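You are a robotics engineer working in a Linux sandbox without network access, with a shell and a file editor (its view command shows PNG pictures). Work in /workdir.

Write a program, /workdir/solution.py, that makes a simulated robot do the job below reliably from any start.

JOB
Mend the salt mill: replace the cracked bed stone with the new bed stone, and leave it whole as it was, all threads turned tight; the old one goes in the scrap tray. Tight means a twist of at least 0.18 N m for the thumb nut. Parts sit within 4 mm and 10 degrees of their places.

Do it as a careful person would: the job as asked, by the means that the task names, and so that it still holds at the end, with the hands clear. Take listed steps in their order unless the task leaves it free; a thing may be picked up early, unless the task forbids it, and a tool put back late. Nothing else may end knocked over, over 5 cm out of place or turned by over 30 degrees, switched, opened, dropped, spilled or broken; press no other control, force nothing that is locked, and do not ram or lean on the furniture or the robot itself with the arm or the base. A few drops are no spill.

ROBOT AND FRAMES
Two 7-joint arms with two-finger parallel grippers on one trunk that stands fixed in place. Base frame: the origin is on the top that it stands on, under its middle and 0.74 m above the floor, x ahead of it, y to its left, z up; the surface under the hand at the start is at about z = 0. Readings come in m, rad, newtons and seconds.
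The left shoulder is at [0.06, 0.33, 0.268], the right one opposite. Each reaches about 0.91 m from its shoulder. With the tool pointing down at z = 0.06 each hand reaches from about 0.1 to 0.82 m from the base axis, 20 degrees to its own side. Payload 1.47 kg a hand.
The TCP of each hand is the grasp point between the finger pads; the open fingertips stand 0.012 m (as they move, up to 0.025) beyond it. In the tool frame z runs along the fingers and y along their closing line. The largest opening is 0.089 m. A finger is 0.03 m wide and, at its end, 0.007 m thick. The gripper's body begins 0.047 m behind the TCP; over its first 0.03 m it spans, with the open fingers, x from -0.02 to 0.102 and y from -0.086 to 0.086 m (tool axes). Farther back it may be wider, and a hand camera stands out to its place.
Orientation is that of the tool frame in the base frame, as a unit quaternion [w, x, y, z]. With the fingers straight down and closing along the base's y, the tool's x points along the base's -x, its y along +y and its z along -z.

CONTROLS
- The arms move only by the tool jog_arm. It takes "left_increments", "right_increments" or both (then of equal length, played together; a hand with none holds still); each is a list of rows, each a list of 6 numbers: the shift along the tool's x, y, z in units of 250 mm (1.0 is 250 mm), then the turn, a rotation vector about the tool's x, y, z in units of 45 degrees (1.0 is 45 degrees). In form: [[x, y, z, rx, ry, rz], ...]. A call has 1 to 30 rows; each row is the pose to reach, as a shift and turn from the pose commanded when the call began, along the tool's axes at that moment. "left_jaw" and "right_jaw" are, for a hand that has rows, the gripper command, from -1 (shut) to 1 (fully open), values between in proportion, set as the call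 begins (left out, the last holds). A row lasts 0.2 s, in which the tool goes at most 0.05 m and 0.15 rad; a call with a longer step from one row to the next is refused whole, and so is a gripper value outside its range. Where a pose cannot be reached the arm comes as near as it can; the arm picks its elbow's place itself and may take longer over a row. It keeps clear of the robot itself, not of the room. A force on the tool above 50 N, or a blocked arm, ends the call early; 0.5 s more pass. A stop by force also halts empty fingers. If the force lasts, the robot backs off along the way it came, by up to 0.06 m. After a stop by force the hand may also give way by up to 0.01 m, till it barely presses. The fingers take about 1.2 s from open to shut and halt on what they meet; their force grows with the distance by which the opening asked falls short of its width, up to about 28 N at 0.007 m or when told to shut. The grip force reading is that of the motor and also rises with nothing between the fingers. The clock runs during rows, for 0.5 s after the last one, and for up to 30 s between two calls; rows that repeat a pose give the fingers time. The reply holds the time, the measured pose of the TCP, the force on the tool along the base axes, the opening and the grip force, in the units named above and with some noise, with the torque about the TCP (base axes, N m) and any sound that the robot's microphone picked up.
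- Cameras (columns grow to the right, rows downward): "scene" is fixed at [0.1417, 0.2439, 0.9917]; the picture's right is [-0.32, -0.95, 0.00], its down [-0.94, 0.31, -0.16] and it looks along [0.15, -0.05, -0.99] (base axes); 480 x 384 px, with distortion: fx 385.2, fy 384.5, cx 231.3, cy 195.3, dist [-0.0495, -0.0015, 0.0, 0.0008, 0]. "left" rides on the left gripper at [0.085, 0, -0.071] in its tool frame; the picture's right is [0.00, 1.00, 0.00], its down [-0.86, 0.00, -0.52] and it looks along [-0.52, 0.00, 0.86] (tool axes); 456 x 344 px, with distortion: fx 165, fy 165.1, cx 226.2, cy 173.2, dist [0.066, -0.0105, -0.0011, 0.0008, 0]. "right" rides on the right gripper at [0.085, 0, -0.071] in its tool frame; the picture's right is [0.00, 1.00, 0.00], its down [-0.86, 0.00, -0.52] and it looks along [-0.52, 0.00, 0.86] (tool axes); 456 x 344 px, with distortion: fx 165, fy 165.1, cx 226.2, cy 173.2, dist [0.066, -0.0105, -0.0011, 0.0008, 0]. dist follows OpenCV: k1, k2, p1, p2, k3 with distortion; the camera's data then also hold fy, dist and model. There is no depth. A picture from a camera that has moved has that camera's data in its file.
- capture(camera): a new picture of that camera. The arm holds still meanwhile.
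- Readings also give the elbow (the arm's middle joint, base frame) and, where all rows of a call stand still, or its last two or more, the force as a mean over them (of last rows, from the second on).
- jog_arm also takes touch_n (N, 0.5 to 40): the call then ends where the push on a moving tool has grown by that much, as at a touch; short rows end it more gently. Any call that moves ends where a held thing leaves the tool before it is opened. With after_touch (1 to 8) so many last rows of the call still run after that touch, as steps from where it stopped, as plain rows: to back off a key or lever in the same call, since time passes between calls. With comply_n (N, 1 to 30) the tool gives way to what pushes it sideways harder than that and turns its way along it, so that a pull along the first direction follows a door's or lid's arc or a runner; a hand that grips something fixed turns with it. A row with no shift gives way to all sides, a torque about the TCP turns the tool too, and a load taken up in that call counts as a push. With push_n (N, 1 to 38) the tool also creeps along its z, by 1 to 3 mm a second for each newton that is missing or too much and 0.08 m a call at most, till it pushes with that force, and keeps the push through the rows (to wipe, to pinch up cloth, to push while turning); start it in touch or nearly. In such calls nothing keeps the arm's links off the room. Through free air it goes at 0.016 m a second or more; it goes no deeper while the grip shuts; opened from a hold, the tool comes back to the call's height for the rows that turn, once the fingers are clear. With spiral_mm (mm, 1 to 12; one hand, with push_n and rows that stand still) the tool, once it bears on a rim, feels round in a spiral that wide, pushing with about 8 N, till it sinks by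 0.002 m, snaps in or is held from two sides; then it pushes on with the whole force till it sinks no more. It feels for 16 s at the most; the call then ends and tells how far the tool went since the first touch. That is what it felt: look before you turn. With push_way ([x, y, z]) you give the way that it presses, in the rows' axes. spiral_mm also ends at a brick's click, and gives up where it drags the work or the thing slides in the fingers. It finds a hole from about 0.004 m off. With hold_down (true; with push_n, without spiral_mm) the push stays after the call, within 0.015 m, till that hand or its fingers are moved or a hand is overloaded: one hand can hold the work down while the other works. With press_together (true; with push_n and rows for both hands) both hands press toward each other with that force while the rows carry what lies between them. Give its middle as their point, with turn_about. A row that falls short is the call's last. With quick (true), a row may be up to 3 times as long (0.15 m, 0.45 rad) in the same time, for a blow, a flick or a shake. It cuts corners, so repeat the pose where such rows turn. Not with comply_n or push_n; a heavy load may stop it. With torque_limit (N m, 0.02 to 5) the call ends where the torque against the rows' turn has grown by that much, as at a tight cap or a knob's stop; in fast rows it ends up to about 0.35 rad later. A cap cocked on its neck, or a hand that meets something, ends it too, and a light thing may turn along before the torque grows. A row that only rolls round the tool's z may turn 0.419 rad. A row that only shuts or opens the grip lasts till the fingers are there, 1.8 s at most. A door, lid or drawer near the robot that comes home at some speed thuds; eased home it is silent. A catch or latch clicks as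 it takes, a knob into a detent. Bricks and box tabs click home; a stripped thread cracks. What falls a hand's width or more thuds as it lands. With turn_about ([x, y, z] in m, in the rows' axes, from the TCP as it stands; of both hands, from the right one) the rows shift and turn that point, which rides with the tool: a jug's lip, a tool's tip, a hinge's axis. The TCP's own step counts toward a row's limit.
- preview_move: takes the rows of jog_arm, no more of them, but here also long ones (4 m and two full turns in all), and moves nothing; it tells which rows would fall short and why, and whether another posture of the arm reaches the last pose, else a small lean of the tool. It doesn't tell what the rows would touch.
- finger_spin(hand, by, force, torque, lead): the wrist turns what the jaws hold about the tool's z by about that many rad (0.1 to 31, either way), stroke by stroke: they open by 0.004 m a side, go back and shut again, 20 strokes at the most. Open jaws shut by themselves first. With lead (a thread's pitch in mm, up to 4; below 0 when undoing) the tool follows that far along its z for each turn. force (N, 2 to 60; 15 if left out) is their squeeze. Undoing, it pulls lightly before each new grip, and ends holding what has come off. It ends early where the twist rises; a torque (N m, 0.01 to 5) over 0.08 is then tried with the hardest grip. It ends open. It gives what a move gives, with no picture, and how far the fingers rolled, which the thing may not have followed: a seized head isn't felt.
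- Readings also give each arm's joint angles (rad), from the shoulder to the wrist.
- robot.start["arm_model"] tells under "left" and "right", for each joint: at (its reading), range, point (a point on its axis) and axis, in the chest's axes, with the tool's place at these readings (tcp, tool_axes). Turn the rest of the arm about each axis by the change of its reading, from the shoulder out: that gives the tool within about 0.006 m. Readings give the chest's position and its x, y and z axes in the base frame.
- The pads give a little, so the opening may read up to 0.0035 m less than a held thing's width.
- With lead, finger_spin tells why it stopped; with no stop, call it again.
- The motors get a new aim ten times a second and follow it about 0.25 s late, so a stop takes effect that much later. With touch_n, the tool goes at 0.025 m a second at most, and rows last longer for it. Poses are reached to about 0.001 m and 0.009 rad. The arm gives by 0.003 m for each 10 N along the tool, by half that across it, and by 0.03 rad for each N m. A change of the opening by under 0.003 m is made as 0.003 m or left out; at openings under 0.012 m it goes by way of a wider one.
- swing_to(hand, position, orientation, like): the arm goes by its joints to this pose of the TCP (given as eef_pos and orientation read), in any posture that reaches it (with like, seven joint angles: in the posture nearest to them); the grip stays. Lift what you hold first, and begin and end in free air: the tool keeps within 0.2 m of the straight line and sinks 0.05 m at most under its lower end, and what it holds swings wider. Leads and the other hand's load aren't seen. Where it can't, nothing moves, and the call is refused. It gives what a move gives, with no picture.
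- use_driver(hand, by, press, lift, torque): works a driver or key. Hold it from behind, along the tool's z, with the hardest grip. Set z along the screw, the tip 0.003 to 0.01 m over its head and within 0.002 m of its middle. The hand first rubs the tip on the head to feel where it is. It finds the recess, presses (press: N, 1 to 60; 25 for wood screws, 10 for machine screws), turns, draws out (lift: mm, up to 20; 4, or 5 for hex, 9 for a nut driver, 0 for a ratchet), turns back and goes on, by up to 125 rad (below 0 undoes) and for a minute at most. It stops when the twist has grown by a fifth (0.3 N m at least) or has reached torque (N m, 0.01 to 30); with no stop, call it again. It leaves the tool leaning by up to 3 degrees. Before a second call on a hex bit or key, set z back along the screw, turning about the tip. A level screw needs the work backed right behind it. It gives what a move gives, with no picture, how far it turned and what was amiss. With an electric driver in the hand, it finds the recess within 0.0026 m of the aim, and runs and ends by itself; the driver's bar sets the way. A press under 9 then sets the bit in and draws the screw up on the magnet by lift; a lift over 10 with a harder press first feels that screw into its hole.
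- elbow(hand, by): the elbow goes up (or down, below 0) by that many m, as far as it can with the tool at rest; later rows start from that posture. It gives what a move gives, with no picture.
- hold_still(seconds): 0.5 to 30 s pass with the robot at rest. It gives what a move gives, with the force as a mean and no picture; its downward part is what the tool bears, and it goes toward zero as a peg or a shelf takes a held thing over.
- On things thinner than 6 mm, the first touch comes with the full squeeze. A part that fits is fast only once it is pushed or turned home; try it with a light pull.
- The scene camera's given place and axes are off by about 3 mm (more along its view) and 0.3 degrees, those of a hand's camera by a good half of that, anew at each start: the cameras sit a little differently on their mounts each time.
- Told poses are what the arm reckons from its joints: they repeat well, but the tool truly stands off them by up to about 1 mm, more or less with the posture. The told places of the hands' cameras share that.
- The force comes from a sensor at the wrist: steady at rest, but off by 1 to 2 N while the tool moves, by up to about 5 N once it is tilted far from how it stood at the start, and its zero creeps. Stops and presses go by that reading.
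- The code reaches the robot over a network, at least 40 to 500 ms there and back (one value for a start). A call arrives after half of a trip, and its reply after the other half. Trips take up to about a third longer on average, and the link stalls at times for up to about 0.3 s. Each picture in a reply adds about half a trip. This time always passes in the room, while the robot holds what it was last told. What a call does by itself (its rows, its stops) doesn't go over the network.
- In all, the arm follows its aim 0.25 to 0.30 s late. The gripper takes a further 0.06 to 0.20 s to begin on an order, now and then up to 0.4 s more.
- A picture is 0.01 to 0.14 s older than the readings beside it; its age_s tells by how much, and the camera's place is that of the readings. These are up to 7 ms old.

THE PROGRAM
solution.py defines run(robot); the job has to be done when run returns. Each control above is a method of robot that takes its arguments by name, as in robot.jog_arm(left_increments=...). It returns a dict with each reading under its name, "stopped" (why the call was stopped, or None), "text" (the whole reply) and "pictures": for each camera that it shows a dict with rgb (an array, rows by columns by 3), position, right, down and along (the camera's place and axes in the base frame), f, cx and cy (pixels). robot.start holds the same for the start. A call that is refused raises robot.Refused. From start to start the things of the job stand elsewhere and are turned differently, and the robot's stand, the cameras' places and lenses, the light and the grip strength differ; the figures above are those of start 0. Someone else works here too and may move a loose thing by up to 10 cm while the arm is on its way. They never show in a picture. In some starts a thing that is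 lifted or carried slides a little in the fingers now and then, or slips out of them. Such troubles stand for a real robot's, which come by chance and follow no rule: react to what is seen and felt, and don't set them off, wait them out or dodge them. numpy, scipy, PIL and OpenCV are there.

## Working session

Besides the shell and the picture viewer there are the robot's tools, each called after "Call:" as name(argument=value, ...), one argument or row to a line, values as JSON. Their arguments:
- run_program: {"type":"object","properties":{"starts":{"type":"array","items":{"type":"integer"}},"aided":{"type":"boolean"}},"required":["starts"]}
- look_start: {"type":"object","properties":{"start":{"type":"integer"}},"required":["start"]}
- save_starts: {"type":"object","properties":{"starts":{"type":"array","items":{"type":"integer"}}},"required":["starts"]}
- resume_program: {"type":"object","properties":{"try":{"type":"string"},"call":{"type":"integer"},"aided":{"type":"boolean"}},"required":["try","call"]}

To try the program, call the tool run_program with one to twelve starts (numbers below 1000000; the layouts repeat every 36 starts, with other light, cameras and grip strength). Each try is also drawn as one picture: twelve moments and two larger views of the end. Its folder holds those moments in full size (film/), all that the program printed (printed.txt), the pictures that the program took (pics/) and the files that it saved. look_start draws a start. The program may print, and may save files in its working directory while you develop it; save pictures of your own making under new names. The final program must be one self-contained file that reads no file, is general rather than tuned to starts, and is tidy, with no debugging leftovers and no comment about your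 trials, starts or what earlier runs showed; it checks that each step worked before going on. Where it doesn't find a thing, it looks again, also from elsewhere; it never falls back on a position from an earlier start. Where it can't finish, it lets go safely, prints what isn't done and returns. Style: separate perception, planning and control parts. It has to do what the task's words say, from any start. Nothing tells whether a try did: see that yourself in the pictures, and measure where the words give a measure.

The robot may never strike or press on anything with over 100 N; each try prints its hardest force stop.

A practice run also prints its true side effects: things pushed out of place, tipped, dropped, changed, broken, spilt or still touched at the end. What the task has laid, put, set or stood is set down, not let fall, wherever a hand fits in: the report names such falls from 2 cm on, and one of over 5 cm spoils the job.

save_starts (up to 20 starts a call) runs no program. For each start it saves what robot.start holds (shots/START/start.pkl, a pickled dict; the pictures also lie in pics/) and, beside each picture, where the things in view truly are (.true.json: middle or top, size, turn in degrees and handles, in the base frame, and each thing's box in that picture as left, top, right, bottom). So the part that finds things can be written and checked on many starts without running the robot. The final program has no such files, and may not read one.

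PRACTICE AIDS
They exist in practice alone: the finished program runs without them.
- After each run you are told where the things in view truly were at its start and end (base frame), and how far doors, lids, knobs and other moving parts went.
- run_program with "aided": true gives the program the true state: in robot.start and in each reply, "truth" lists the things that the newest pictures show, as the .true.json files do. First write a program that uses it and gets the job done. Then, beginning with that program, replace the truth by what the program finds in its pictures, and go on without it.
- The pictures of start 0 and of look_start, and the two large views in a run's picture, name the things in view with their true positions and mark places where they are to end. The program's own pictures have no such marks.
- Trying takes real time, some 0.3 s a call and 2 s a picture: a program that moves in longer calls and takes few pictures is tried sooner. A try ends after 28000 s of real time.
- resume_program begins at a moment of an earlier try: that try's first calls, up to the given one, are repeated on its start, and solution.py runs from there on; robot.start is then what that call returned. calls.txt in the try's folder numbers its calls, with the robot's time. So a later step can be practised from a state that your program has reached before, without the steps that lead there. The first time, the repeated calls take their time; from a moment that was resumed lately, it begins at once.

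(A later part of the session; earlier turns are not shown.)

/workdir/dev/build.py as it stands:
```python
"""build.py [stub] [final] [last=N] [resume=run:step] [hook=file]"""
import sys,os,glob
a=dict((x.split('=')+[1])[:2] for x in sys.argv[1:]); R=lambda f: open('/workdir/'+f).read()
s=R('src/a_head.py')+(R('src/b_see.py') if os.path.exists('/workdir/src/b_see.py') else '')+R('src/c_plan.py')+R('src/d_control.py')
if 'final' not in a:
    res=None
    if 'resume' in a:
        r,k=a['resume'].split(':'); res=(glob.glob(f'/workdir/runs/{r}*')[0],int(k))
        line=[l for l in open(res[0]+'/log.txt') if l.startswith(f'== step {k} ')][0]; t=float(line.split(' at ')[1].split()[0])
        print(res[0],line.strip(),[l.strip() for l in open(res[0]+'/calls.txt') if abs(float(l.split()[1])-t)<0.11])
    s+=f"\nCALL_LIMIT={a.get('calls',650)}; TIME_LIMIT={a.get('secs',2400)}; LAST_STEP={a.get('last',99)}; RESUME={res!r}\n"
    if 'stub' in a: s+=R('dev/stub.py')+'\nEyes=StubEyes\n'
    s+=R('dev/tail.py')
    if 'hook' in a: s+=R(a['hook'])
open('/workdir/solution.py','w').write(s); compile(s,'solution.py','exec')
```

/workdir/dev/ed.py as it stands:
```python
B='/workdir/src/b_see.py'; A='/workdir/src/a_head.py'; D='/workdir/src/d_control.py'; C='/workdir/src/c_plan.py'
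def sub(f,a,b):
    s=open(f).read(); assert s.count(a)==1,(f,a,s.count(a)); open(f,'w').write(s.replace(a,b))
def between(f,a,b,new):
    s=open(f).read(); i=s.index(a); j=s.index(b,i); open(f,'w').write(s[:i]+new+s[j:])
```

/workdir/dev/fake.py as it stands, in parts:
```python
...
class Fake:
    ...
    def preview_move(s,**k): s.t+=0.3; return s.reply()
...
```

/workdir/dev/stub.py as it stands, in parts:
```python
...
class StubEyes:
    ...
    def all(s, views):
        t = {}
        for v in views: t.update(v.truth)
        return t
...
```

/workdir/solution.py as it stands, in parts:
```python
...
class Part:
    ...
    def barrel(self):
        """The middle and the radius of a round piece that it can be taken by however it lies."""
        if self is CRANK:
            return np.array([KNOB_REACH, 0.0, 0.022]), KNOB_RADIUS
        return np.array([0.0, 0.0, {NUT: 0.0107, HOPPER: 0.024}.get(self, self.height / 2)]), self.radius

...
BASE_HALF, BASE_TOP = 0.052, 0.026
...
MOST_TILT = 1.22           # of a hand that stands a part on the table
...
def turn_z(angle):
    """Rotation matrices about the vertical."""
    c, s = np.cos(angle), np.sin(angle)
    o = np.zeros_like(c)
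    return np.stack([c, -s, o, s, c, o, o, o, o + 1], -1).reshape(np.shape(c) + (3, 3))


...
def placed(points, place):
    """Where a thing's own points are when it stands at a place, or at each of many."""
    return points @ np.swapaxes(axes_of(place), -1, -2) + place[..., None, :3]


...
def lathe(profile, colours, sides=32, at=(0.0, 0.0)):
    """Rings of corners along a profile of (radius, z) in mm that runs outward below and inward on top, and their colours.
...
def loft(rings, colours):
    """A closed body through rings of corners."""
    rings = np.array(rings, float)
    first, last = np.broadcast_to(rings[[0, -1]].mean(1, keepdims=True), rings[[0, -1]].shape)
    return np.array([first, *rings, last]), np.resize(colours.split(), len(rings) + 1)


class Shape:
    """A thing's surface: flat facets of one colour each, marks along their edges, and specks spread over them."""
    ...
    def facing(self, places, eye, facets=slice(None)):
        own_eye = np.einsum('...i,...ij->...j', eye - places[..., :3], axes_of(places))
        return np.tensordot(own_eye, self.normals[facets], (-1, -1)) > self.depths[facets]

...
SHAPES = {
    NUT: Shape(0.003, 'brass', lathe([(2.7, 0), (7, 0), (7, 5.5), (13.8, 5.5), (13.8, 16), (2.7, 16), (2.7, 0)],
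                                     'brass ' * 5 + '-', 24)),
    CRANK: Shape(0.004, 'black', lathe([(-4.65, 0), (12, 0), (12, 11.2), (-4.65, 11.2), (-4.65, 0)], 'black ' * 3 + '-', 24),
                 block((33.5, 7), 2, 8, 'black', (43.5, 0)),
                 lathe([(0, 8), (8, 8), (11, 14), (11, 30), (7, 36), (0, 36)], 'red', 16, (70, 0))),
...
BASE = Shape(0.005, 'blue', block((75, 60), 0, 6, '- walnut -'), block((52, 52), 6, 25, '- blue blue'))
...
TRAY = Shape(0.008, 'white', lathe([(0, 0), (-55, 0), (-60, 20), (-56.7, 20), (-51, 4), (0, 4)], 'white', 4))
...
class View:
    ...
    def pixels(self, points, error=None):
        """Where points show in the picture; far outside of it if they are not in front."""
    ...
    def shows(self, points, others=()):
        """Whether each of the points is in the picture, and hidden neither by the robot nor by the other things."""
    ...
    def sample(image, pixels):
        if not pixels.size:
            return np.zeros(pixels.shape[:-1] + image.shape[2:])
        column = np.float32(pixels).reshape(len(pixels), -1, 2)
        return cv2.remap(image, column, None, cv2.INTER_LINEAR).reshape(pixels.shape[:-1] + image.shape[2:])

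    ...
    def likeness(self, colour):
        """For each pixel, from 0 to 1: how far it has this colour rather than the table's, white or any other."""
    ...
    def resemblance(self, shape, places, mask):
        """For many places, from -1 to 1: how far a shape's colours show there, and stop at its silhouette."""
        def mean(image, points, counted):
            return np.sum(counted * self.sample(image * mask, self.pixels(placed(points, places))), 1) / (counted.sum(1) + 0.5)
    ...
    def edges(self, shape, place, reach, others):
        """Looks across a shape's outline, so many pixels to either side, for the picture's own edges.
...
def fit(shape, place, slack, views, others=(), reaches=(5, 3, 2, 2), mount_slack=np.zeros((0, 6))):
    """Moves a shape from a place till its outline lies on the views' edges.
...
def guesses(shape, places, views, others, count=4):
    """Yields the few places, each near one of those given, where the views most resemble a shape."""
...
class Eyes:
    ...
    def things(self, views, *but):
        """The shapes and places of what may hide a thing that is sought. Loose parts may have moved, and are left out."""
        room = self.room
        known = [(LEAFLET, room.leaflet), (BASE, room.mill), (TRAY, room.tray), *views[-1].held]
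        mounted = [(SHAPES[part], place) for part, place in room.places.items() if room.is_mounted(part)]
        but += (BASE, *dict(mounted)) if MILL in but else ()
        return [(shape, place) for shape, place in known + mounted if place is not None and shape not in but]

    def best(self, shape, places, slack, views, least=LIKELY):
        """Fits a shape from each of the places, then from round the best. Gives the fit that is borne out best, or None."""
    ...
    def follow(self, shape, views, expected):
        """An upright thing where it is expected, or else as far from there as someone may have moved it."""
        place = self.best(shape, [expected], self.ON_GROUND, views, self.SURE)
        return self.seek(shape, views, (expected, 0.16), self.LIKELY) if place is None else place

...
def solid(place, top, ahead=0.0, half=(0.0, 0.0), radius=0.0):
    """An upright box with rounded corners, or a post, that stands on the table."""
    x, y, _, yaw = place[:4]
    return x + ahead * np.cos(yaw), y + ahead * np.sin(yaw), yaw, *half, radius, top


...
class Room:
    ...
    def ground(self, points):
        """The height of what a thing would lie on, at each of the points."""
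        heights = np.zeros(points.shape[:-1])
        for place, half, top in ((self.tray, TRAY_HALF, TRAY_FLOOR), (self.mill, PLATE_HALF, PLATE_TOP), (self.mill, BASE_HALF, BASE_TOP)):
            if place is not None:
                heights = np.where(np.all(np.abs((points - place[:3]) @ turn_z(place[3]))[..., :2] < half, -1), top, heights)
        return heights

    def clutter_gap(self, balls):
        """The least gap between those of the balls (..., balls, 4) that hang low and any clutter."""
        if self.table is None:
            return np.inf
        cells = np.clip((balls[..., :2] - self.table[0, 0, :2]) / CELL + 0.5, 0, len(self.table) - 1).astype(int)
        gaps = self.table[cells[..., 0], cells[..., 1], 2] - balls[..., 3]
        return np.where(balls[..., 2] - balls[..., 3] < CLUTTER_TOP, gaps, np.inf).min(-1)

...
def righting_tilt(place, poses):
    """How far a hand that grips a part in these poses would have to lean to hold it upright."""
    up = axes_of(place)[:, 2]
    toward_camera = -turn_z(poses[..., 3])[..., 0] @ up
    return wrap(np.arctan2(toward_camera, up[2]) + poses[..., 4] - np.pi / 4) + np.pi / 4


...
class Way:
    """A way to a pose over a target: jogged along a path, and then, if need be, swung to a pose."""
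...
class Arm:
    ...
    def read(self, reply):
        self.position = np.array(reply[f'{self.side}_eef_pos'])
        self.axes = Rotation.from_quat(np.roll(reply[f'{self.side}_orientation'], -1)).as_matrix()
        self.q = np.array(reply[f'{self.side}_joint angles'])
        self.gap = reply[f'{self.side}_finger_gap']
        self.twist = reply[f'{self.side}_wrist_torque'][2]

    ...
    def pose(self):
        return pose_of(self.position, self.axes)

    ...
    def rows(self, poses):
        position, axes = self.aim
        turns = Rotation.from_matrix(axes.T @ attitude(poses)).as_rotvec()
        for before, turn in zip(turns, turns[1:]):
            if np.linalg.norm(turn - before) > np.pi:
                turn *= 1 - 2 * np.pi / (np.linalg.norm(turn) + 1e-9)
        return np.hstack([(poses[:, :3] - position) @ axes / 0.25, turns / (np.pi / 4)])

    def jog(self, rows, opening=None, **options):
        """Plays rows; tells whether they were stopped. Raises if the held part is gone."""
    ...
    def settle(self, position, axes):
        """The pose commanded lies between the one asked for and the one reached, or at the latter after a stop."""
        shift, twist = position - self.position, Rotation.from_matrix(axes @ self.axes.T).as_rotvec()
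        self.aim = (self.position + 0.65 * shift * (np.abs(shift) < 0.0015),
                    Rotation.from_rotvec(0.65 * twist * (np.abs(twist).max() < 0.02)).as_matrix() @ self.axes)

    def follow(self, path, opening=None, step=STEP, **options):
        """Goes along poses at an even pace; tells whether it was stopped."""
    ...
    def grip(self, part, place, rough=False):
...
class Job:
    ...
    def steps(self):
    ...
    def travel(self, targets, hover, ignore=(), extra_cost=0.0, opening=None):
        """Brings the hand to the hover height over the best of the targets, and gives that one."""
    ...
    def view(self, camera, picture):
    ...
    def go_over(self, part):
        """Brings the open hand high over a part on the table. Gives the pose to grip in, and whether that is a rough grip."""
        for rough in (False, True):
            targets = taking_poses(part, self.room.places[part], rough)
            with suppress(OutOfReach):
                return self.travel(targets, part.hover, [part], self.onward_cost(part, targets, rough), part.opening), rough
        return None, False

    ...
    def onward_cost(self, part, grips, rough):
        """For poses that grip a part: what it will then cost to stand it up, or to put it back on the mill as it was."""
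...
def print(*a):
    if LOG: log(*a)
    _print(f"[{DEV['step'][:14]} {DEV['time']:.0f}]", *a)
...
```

View /workdir/runs/061_start1010/film.png

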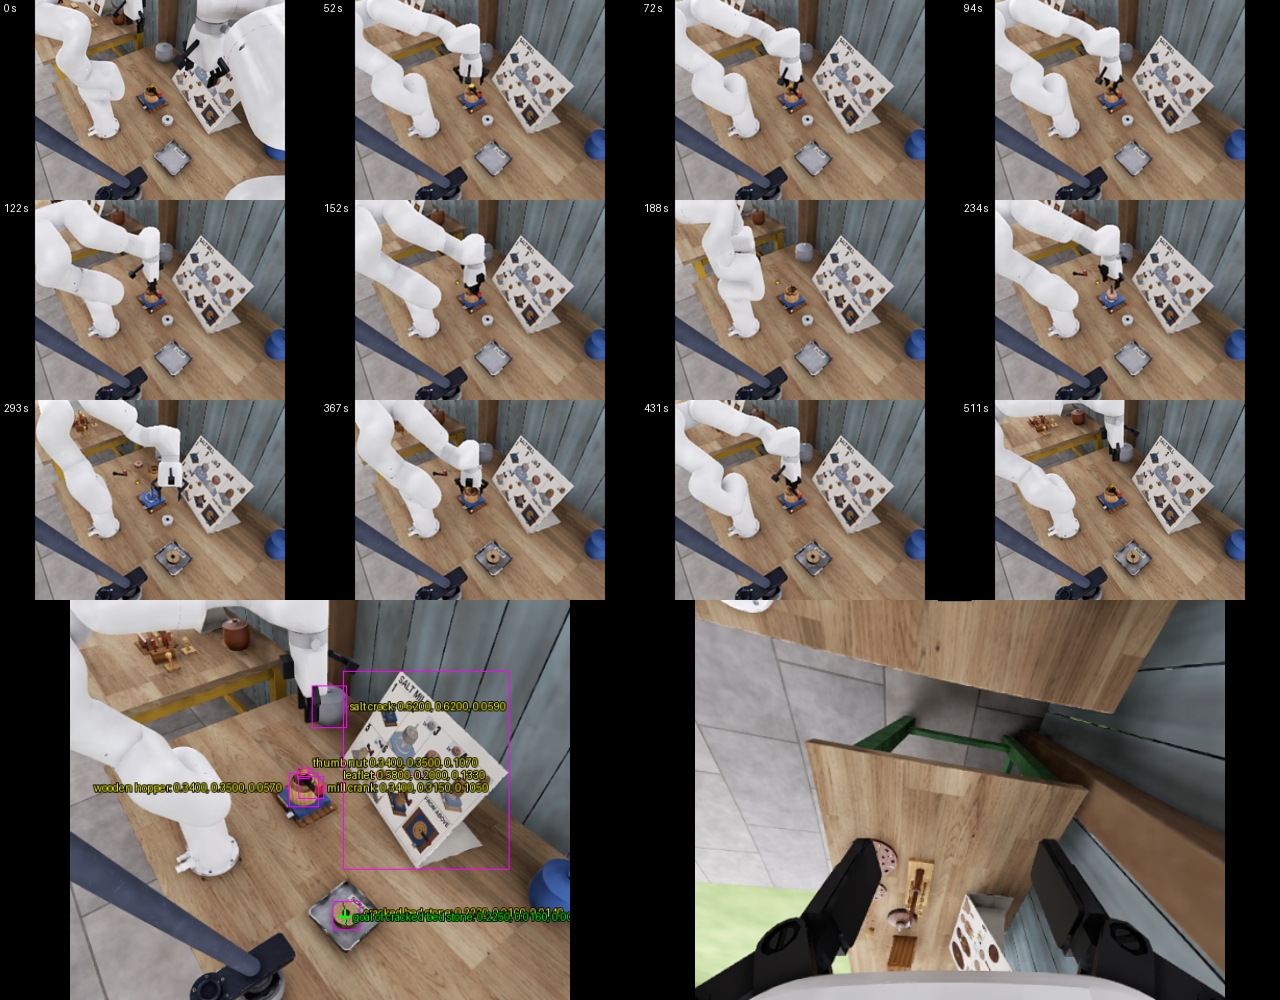

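```bash
cd /workdir && python3 dev/build.py final && python3 -m pyflakes solution.py 2>&1 | head; python3 - <<'E'
import ast,re
s=open('/workdir/solution.py').read(); t=ast.parse(s)
names=set()
for n in ast.walk(t):
    if isinstance(n,(ast.FunctionDef,ast.ClassDef)): names.add(n.name)
    if isinstance(n,ast.Name) and isinstance(n.ctx,ast.Store): names.add(n.id)
    if isinstance(n,ast.Attribute) and isinstance(n.ctx,ast.Store): names.add(n.attr)
    if isinstance(n,ast.alias): names.add(n.asname or n.name)
    if isinstance(n,ast.arg): names.add(n.arg)
print('once only:',[n for n in names if len(re.findall(r'\b'+re.escape(n)+r'\b',s))<2])
for f in ast.walk(t):
    if isinstance(f,ast.FunctionDef):
        st={n.id for n in ast.walk(f) if isinstance(n,ast.Name) and isinstance(n.ctx,ast.Store)}|{a.arg for a in f.args.args}
        ld={n.id for n in ast.walk(f) if isinstance(n,ast.Name) and isinstance(n.ctx,ast.Load)}
        if st-ld-{'_','self'}: print('unused in',f.name,st-ld-{'_','self'})
L=s.split('\n'); print(len(L),'lines',len(s),'chars; >120:',sum(len(l)>120 for l in L),'max',max(map(len,L)))
E
grep -n "open(\|pickle\|truth\|print(" solution.py
```

```text
python3.13: No module named pyflakes
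once only: ['run']
1945 lines 106666 chars; >120: 46 max 139
45:    def footprint(self):
1480:                print(f'Mishap: {mishap}.')
1942:            print('Not done:', '; '.join(name for name, _ in steps[done:]))
1944:    print('The mill is mended, and the cracked stone lies in the scrap tray.')
```

```bash
cd /workdir && cp solution.py /tmp/final_before_wrap.py && awk 'length>120{print FILENAME":"FNR":"$0}' src/*.py | sed 's/^src\///; s/_[a-z]*\.py//'
```

```text
b:23:    """Rings of corners along a profile of (radius, z) in mm that runs outward below and inward on top, and their colours.
b:116:    shape = Shape(0.015, 'white', loft([[(x, y, z) for z, x in profile] for y in (LEAFLET_HALF, -LEAFLET_HALF)], 'white'))
b:120:    apron = np.column_stack([np.resize([-0.008, -0.018, -0.03], 30), np.linspace(-1, 1, 30) * LEAFLET_HALF, np.zeros(30)])
b:121:    shape.specks = {'white': (shape.middle + inset * (shape.marks[border] - shape.middle), front[border]), 'table': (apron, front[:30])}
b:130:    CRANK: Shape(0.004, 'black', lathe([(-4.65, 0), (12, 0), (12, 11.2), (-4.65, 11.2), (-4.65, 0)], 'black ' * 3 + '-', 24),
b:135:    RUNNER: Shape(0.004, 'pink', lathe([(-7.3, 0), (27.4, 0.5), (27.6, 18.7), (-8.3, 20), (-6, 17), (-6, 1.5), (-7.3, 0)],
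b:163:        self.told = np.array(picture['position']), np.column_stack([picture[axis] for axis in ('right', 'down', 'along')])
b:251:            return np.sum(counted * self.sample(image * mask, self.pixels(placed(points, places))), 1) / (counted.sum(1) + 0.5)
b:256:        outside = 1.5 * mean(self.likeness(shape.main_colour), points, shape.facing(places, self.eye, facets).sum(2) == 1)
b:285:        offsets = steps[3:-3][best[1]] + 0.25 * ((after - before) / (2 * here - before - after + 1e-9))[best].clip(-1, 1)
b:306:                rows.append(np.column_stack([*slopes, edges.offsets, edges.strengths * np.minimum(edges.lengths / 4, 1)]))
b:318:    """From 0 to 1, how well the views bear a place out: the shape must show, lie on edges, and stand out in its colour."""
b:393:    ROLLS = {NUT: (0, 39, 90, 180), CRANK: (0, 90, -90), HOPPER: (0, 90, 122, 180)}      # degrees that a part can rest at
b:400:        """The shapes and places of what may hide a thing that is sought. Loose parts may have moved, and are left out."""
b:408:        """Fits a shape from each of the places, then from round the best. Gives the fit that is borne out best, or None."""
b:423:        return guesses(shape, places, views, [thing for thing in self.things(views, shape) if thing[0] not in (BASE, TRAY)], 6)
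b:476:        shown = [view.shows(points.reshape(-1, 3), self.things([view]) + loose).reshape(points.shape[:2]) for view in views]
b:481:        """Notes for a grid about the mill how far each point lies from all that is neither bare table nor a known thing."""
b:505:        place = self.follow(SHAPES[part], [view], np.r_[expected[:2], self.room.ground(expected[:3]), expected[3], 0, 0])
b:512:        hung = [np.r_[mill[:2], z, yaw, 0, 0] for z in np.arange(part.seat, SPINDLE_TOP - 0.008, 0.008) for yaw in turns]
b:525:        """Yields how a part may rest on the ground: where it was last seen, and at the few likeliest points round there."""
b:548:            yield fit(shape, places[view.resemblance(shape, places, mask).argmax()], self.ON_GROUND, [view], others, (9, 7))
b:562:        """How far the face that shows looks as it would at a place: the new stone's furrows, or the edges round a hole."""
b:589:        slack = block_diag([0.003 * ahead, 0.0006 * across, [0, 0, 0.003]], [[0.02 * bool(part.fits)]], [0.1 * np.array(pitch)])
c:149:        for place, half, top in ((self.tray, TRAY_HALF, TRAY_FLOOR), (self.mill, PLATE_HALF, PLATE_TOP), (self.mill, BASE_HALF, BASE_TOP)):
c:151:                heights = np.where(np.all(np.abs((points - place[:3]) @ turn_z(place[3]))[..., :2] < half, -1), top, heights)
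c:199:        """The wall runs square to the mill, behind the parts and the leaflet, or behind the least room that a leaflet needs."""
c:253:        return [[*middle - attitude([0, 0, 0, yaw, tilt]) @ [-behind, 0, reach], yaw, tilt] for tilt, behind in grips for yaw in yaws]
c:391:        like_first, like_last = (np.abs(q[:, None] - self.refused[:, k]).max(2) < 0.5 for k, q in enumerate((rises, ends)))
c:400:        stops = np.array([[*(self.chain.foot + radius * turn_z(toward + aside)[:2, 0]), 0.3, yaw, 0.0] for radius, aside, yaw
c:428:        work = [solid(place, 0.6) for place in (self.room.mill, self.room.mill, self.room.tray, *loose, (*other_foot, 0, 0))]
c:436:            ways += [Way(cost[i] + 1.5 * bool(swivel), paths[i, -1], paths[i], last[i], paths[i, -1] if swivel else None)
c:446:        return shifts[np.argmax([3, 1] @ gaps - 0.5 * reach + np.minimum(self.room.clutter_gap(probes[1, :, None]), 0.1)), :2]
c:455:        for middle, least, most in [(self.chain.foot, 0.25, 0.66), (taker_foot, 0.25, 0.66), *((spot, 0.03, 9) for spot in tried)]:
d:63:        load = [(*self.grasp[0] + self.grasp[1] @ middle, radius) for *middle, radius in (self.held.balls if self.held else ())]
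d:92:        self.settle(position + axes @ rows[-1, :3] * 0.25, axes @ Rotation.from_rotvec(rows[-1, 3:] * np.pi / 4).as_matrix())
d:114:        return any(self.jog(self.rows(some), opening, **options) for some in np.array_split(poses, len(poses) // 29 + 1))
d:146:            return 'fall short' not in self.robot.preview_move(**{f'{self.side}_increments': self.rows(path).tolist()})['text']
d:188:        """Turns clockwise in small steps, till the held part bears a twist at rest. Gives the angle made, and whether it does."""
d:207:            width, self.tilt = 2 * part.barrel[1], np.clip(righting_tilt(place, self.pose), min(self.pose[4], 0), MOST_TILT)
d:246:        steps += [(f'fit the {part.name}', partial(self.move, part, self.mount)) for part in (NEW_STONE, RUNNER, HOPPER, CRANK)]
d:477:        """Brings the open hand high over a part on the table. Gives the pose to grip in, and whether that is a rough grip."""
d:481:                return self.travel(targets, part.hover, [part], self.onward_cost(part, targets, rough), part.opening), rough
d:548:        """For poses that grip a part: what it will then cost to stand it up, or to put it back on the mill as it was."""
d:588:        targets = np.array([[*spot - (turn_z(yaw) @ middle)[:2], arm.depth, yaw, arm.tilt] for spot in spots for yaw in yaws])
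d:688:        """Runs the nut down its thread: fast until it drags, slowly until it resists, then until the twist is measured."""
```

```bash
cd /workdir && python3 - <<'E'
exec(open('dev/ed.py').read())
def brk(f,line_start,at,indent):
    """break the line that contains line_start before `at`"""
    s=open(f).read(); assert s.count(line_start)==1,(line_start,s.count(line_start))
    i=s.index(line_start); b=s.rfind('\n',0,i)+1; j=s.index(at,i); assert '\n' not in s[b:j]
    if isinstance(indent,str): indent=s.index(indent,b)-b+len(indent)
    open(f,'w').write(s[:j].rstrip(' ')+'\n'+' '*indent+s[j:])
sub(B,'"""Rings of corners along a profile of (radius, z) in mm that runs outward below and inward on top, and their colours.\n\n    A radius below 0',
      '"""Rings of corners along a profile of (radius, z) in mm, and their colours.\n\n    The profile runs outward below and inward on top.\n    A radius below 0')
brk(B,"shape = Shape(0.015, 'white', loft","loft(","Shape(")
brk(B,"apron = np.column_stack","np.zeros(30)","stack([")
brk(B,"shape.specks = {'white'","'table'","{")
brk(B,"CRANK: Shape(0.004, 'black'","'black ' * 3","lathe(")
brk(B,"RUNNER: Shape(0.004, 'pink'","(-6, 1.5)","lathe([")
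sub(B,"(-6, 1.5), (-7.3, 0)],\n                                       'pink ' * 4","(-6, 1.5), (-7.3, 0)], 'pink ' * 4")
sub(B,"        self.told = np.array(picture['position']), np.column_stack([picture[axis] for axis in ('right', 'down', 'along')])",
      "        axes = np.column_stack([picture[axis] for axis in ('right', 'down', 'along')])\n        self.told = np.array(picture['position']), axes")
sub(B,"            return np.sum(counted * self.sample(image * mask, self.pixels(placed(points, places))), 1) / (counted.sum(1) + 0.5)",
      "            values = self.sample(image * mask, self.pixels(placed(points, places)))\n            return np.sum(counted * values, 1) / (counted.sum(1) + 0.5)")
sub(B,"        outside = 1.5 * mean(self.likeness(shape.main_colour), points, shape.facing(places, self.eye, facets).sum(2) == 1)\n        return np.average(inside, 0, weights) - outside",
      "        outside = mean(self.likeness(shape.main_colour), points, shape.facing(places, self.eye, facets).sum(2) == 1)\n        return np.average(inside, 0, weights) - 1.5 * outside")
sub(B,"        offsets = steps[3:-3][best[1]] + 0.25 * ((after - before) / (2 * here - before - after + 1e-9))[best].clip(-1, 1)",
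      "        skew = (after - before) / (2 * here - before - after + 1e-9)\n        offsets = steps[3:-3][best[1]] + 0.25 * skew[best].clip(-1, 1)")
sub(B,"                rows.append(np.column_stack([*slopes, edges.offsets, edges.strengths * np.minimum(edges.lengths / 4, 1)]))",
      "                trust = edges.strengths * np.minimum(edges.lengths / 4, 1)\n                rows.append(np.column_stack([*slopes, edges.offsets, trust]))")
sub(B,"From 0 to 1, how well the views bear a place out: the shape must show, lie on edges, and stand out in its colour.","From 0 to 1, how well the views bear a place out: the shape must show, lie on edges and stand out in colour.")
sub(B,"(0, 90, 122, 180)}      # degrees that a part can rest at","(0, 90, 122, 180)}      # degrees that it can rest at")
sub(B,"The shapes and places of what may hide a thing that is sought. Loose parts may have moved, and are left out.","The shapes and places of what may hide a thing. Loose parts may have moved, and are left out.")
sub(B,"Fits a shape from each of the places, then from round the best. Gives the fit that is borne out best, or None.","Fits a shape from each of the places, then from round the best. Gives the best fit, or None.")
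sub(B,"        return guesses(shape, places, views, [thing for thing in self.things(views, shape) if thing[0] not in (BASE, TRAY)], 6)",
      "        others = [thing for thing in self.things(views, shape) if thing[0] not in (BASE, TRAY)]\n        return guesses(shape, places, views, others, 6)")
brk(B,"shown = [view.shows(points.reshape(-1, 3), self.things","for view in views","[")
sub(B,"Notes for a grid about the mill how far each point lies from all that is neither bare table nor a known thing.","Notes for a grid about the mill how far each point lies from what is neither table nor a known thing.")
sub(B,"        place = self.follow(SHAPES[part], [view], np.r_[expected[:2], self.room.ground(expected[:3]), expected[3], 0, 0])",
      "        standing = np.r_[expected[:2], self.room.ground(expected[:3]), expected[3], 0, 0]\n        place = self.follow(SHAPES[part], [view], standing)")
brk(B,"hung = [np.r_","for z in","[")
sub(B,"Yields how a part may rest on the ground: where it was last seen, and at the few likeliest points round there.","Yields how a part may rest on the ground: where it was last seen, and at the likeliest points near there.")
sub(B,"            yield fit(shape, places[view.resemblance(shape, places, mask).argmax()], self.ON_GROUND, [view], others, (9, 7))",
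      "            likeliest = places[view.resemblance(shape, places, mask).argmax()]\n            yield fit(shape, likeliest, self.ON_GROUND, [view], others, (9, 7))")
sub(B,"How far the face that shows looks as it would at a place: the new stone's furrows, or the edges round a hole.","How far the face that shows suits a place: by the new stone's furrows, or by the edges round a hole.")
brk(B,"slack = block_diag([0.003 * ahead","[0.1 * np.array","block_diag(")
brk(C,"for place, half, top in (","(self.mill, BASE_HALF"," in (")
sub(C,"                heights = np.where(np.all(np.abs((points - place[:3]) @ turn_z(place[3]))[..., :2] < half, -1), top, heights)",
      "                within = np.all(np.abs((points - place[:3]) @ turn_z(place[3]))[..., :2] < half, -1)\n                heights = np.where(within, top, heights)")
sub(C,"The wall runs square to the mill, behind the parts and the leaflet, or behind the least room that a leaflet needs.","The wall runs square to the mill, behind the parts and the leaflet, or the least room that one needs.")
brk(C,"return [[*middle - attitude","for tilt, behind","return [")
brk(C,"like_first, like_last = (","for k, q","= (")
brk(C,"stops = np.array([[*(self","for radius","np.array([")
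sub(C,"for radius, aside, yaw\n                          in product((0.3, 0.45), np.linspace(-1, 1, 5), pose[3] + np.arange(6) * np.pi / 3)])","for radius, aside, yaw in product((0.3, 0.45), np.linspace(-1, 1, 5), yaws)])")
sub(C,"        stops = np.array([[*(self","        yaws = pose[3] + np.arange(6) * np.pi / 3\n        stops = np.array([[*(self")
brk(C,"work = [solid(place, 0.6)","for place","[")
brk(C,"ways += [Way(cost[i] + 1.5","paths[i, -1] if swivel","Way(")
sub(C,"        return shifts[np.argmax([3, 1] @ gaps - 0.5 * reach + np.minimum(self.room.clutter_gap(probes[1, :, None]), 0.1)), :2]",
      "        bare = np.minimum(self.room.clutter_gap(probes[1, :, None]), 0.1)\n        return shifts[np.argmax([3, 1] @ gaps - 0.5 * reach + bare), :2]")
brk(C,"for middle, least, most in [","*((spot"," in [")
brk(D,"load = [(*self.grasp[0]","for *middle","[")
brk(D,"self.settle(position + axes @ rows","axes @ Rotation","settle(")
brk(D,"return any(self.jog(","for some","any(")
sub(D,"            return 'fall short' not in self.robot.preview_move(**{f'{self.side}_increments': self.rows(path).tolist()})['text']\n        except self.robot.Refused:\n            return False\n",
      "            preview = self.robot.preview_move(**{f'{self.side}_increments': self.rows(path).tolist()})\n        except self.robot.Refused:\n            return False\n        return 'fall short' not in preview['text']\n")
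sub(D,"Turns clockwise in small steps, till the held part bears a twist at rest. Gives the angle made, and whether it does.","Turns clockwise bit by bit till the held part bears a twist at rest. Gives the angle, and whether it does.")
sub(D,"            width, self.tilt = 2 * part.barrel[1], np.clip(righting_tilt(place, self.pose), min(self.pose[4], 0), MOST_TILT)",
      "            width = 2 * part.barrel[1]\n            self.tilt = np.clip(righting_tilt(place, self.pose), min(self.pose[4], 0), MOST_TILT)")
brk(D,"steps += [(f'fit the","for part","[")
sub(D,"Brings the open hand high over a part on the table. Gives the pose to grip in, and whether that is a rough grip.","Brings the open hand high over a loose part. Gives the pose to grip in, and whether the grip is rough.")
sub(D,"            with suppress(OutOfReach):\n                return self.travel(targets, part.hover, [part], self.onward_cost(part, targets, rough), part.opening), rough",
      "            costs = self.onward_cost(part, targets, rough)\n            with suppress(OutOfReach):\n                return self.travel(targets, part.hover, [part], costs, part.opening), rough")
sub(D,"For poses that grip a part: what it will then cost to stand it up, or to put it back on the mill as it was.","For poses that grip a part: what it will then cost to stand it up, or to put it back as it was.")
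brk(D,"targets = np.array([[*spot -","for spot","np.array([")
sub(D,"Runs the nut down its thread: fast until it drags, slowly until it resists, then until the twist is measured.","Runs the nut down: fast until it drags, slowly until it resists, then until the twist is measured.")
E
awk 'length>120{print FILENAME":"FNR":"$0}' src/*.py; python3 dev/build.py final; python3 - <<'E'
import ast,difflib
def norm(f):
    t=ast.parse(open(f).read())
    for n in ast.walk(t):
        if isinstance(n,(ast.FunctionDef,ast.ClassDef,ast.Module)) and ast.get_docstring(n): n.body=n.body[1:] or [ast.Pass()]
    return ast.unparse(t).split('\n')
print('\n'.join(l[:170] for l in difflib.unified_diff(norm('/tmp/final_before_wrap.py'),norm('/workdir/solution.py'),n=0,lineterm='') if not l.startswith('@@')))
E
python3 dev/build.py calls=900 secs=3000
```

```text
--- 
+++ 
-        self.told = (np.array(picture['position']), np.column_stack([picture[axis] for axis in ('right', 'down', 'along')]))
+        axes = np.column_stack([picture[axis] for axis in ('right', 'down', 'along')])
+        self.told = (np.array(picture['position']), axes)
-            return np.sum(counted * self.sample(image * mask, self.pixels(placed(points, places))), 1) / (counted.sum(1) + 0.5)
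+            values = self.sample(image * mask, self.pixels(placed(points, places)))
+            return np.sum(counted * values, 1) / (counted.sum(1) + 0.5)
-        outside = 1.5 * mean(self.likeness(shape.main_colour), points, shape.facing(places, self.eye, facets).sum(2) == 1)
-        return np.average(inside, 0, weights) - outside
+        outside = mean(self.likeness(shape.main_colour), points, shape.facing(places, self.eye, facets).sum(2) == 1)
+        return np.average(inside, 0, weights) - 1.5 * outside
-        offsets = steps[3:-3][best[1]] + 0.25 * ((after - before) / (2 * here - before - after + 1e-09))[best].clip(-1, 1)
+        skew = (after - before) / (2 * here - before - after + 1e-09)
+        offsets = steps[3:-3][best[1]] + 0.25 * skew[best].clip(-1, 1)
-                rows.append(np.column_stack([*slopes, edges.offsets, edges.strengths * np.minimum(edges.lengths / 4, 1)]))
+                trust = edges.strengths * np.minimum(edges.lengths / 4, 1)
+                rows.append(np.column_stack([*slopes, edges.offsets, trust]))
-        return guesses(shape, places, views, [thing for thing in self.things(views, shape) if thing[0] not in (BASE, TRAY)], 6)
+        others = [thing for thing in self.things(views, shape) if thing[0] not in (BASE, TRAY)]
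+        return guesses(shape, places, views, others, 6)
-        place = self.follow(SHAPES[part], [view], np.r_[expected[:2], self.room.ground(expected[:3]), expected[3], 0, 0])
+        standing = np.r_[expected[:2], self.room.ground(expected[:3]), expected[3], 0, 0]
+        place = self.follow(SHAPES[part], [view], standing)
-            yield fit(shape, places[view.resemblance(shape, places, mask).argmax()], self.ON_GROUND, [view], others, (9, 7))
+            likeliest = places[view.resemblance(shape, places, mask).argmax()]
+            yield fit(shape, likeliest, self.ON_GROUND, [view], others, (9, 7))
-                heights = np.where(np.all(np.abs((points - place[:3]) @ turn_z(place[3]))[..., :2] < half, -1), top, heights)
+                within = np.all(np.abs((points - place[:3]) @ turn_z(place[3]))[..., :2] < half, -1)
+                heights = np.where(within, top, heights)
-        stops = np.array([[*self.chain.foot + radius * turn_z(toward + aside)[:2, 0], 0.3, yaw, 0.0] for radius, aside, yaw in product((0.3, 0.45), np.linspace(-1, 1, 5)
+        yaws = pose[3] + np.arange(6) * np.pi / 3
+        stops = np.array([[*self.chain.foot + radius * turn_z(toward + aside)[:2, 0], 0.3, yaw, 0.0] for radius, aside, yaw in product((0.3, 0.45), np.linspace(-1, 1, 5)
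-        return shifts[np.argmax([3, 1] @ gaps - 0.5 * reach + np.minimum(self.room.clutter_gap(probes[1, :, None]), 0.1)), :2]
+        bare = np.minimum(self.room.clutter_gap(probes[1, :, None]), 0.1)
+        return shifts[np.argmax([3, 1] @ gaps - 0.5 * reach + bare), :2]
-            return 'fall short' not in self.robot.preview_move(**{f'{self.side}_increments': self.rows(path).tolist()})['text']
+            preview = self.robot.preview_move(**{f'{self.side}_increments': self.rows(path).tolist()})
+        return 'fall short' not in preview['text']
-            width, self.tilt = (2 * part.barrel[1], np.clip(righting_tilt(place, self.pose), min(self.pose[4], 0), MOST_TILT))
+            width = 2 * part.barrel[1]
+            self.tilt = np.clip(righting_tilt(place, self.pose), min(self.pose[4], 0), MOST_TILT)
+            costs = self.onward_cost(part, targets, rough)
-                return (self.travel(targets, part.hover, [part], self.onward_cost(part, targets, rough), part.opening), rough)
+                return (self.travel(targets, part.hover, [part], costs, part.opening), rough)
```

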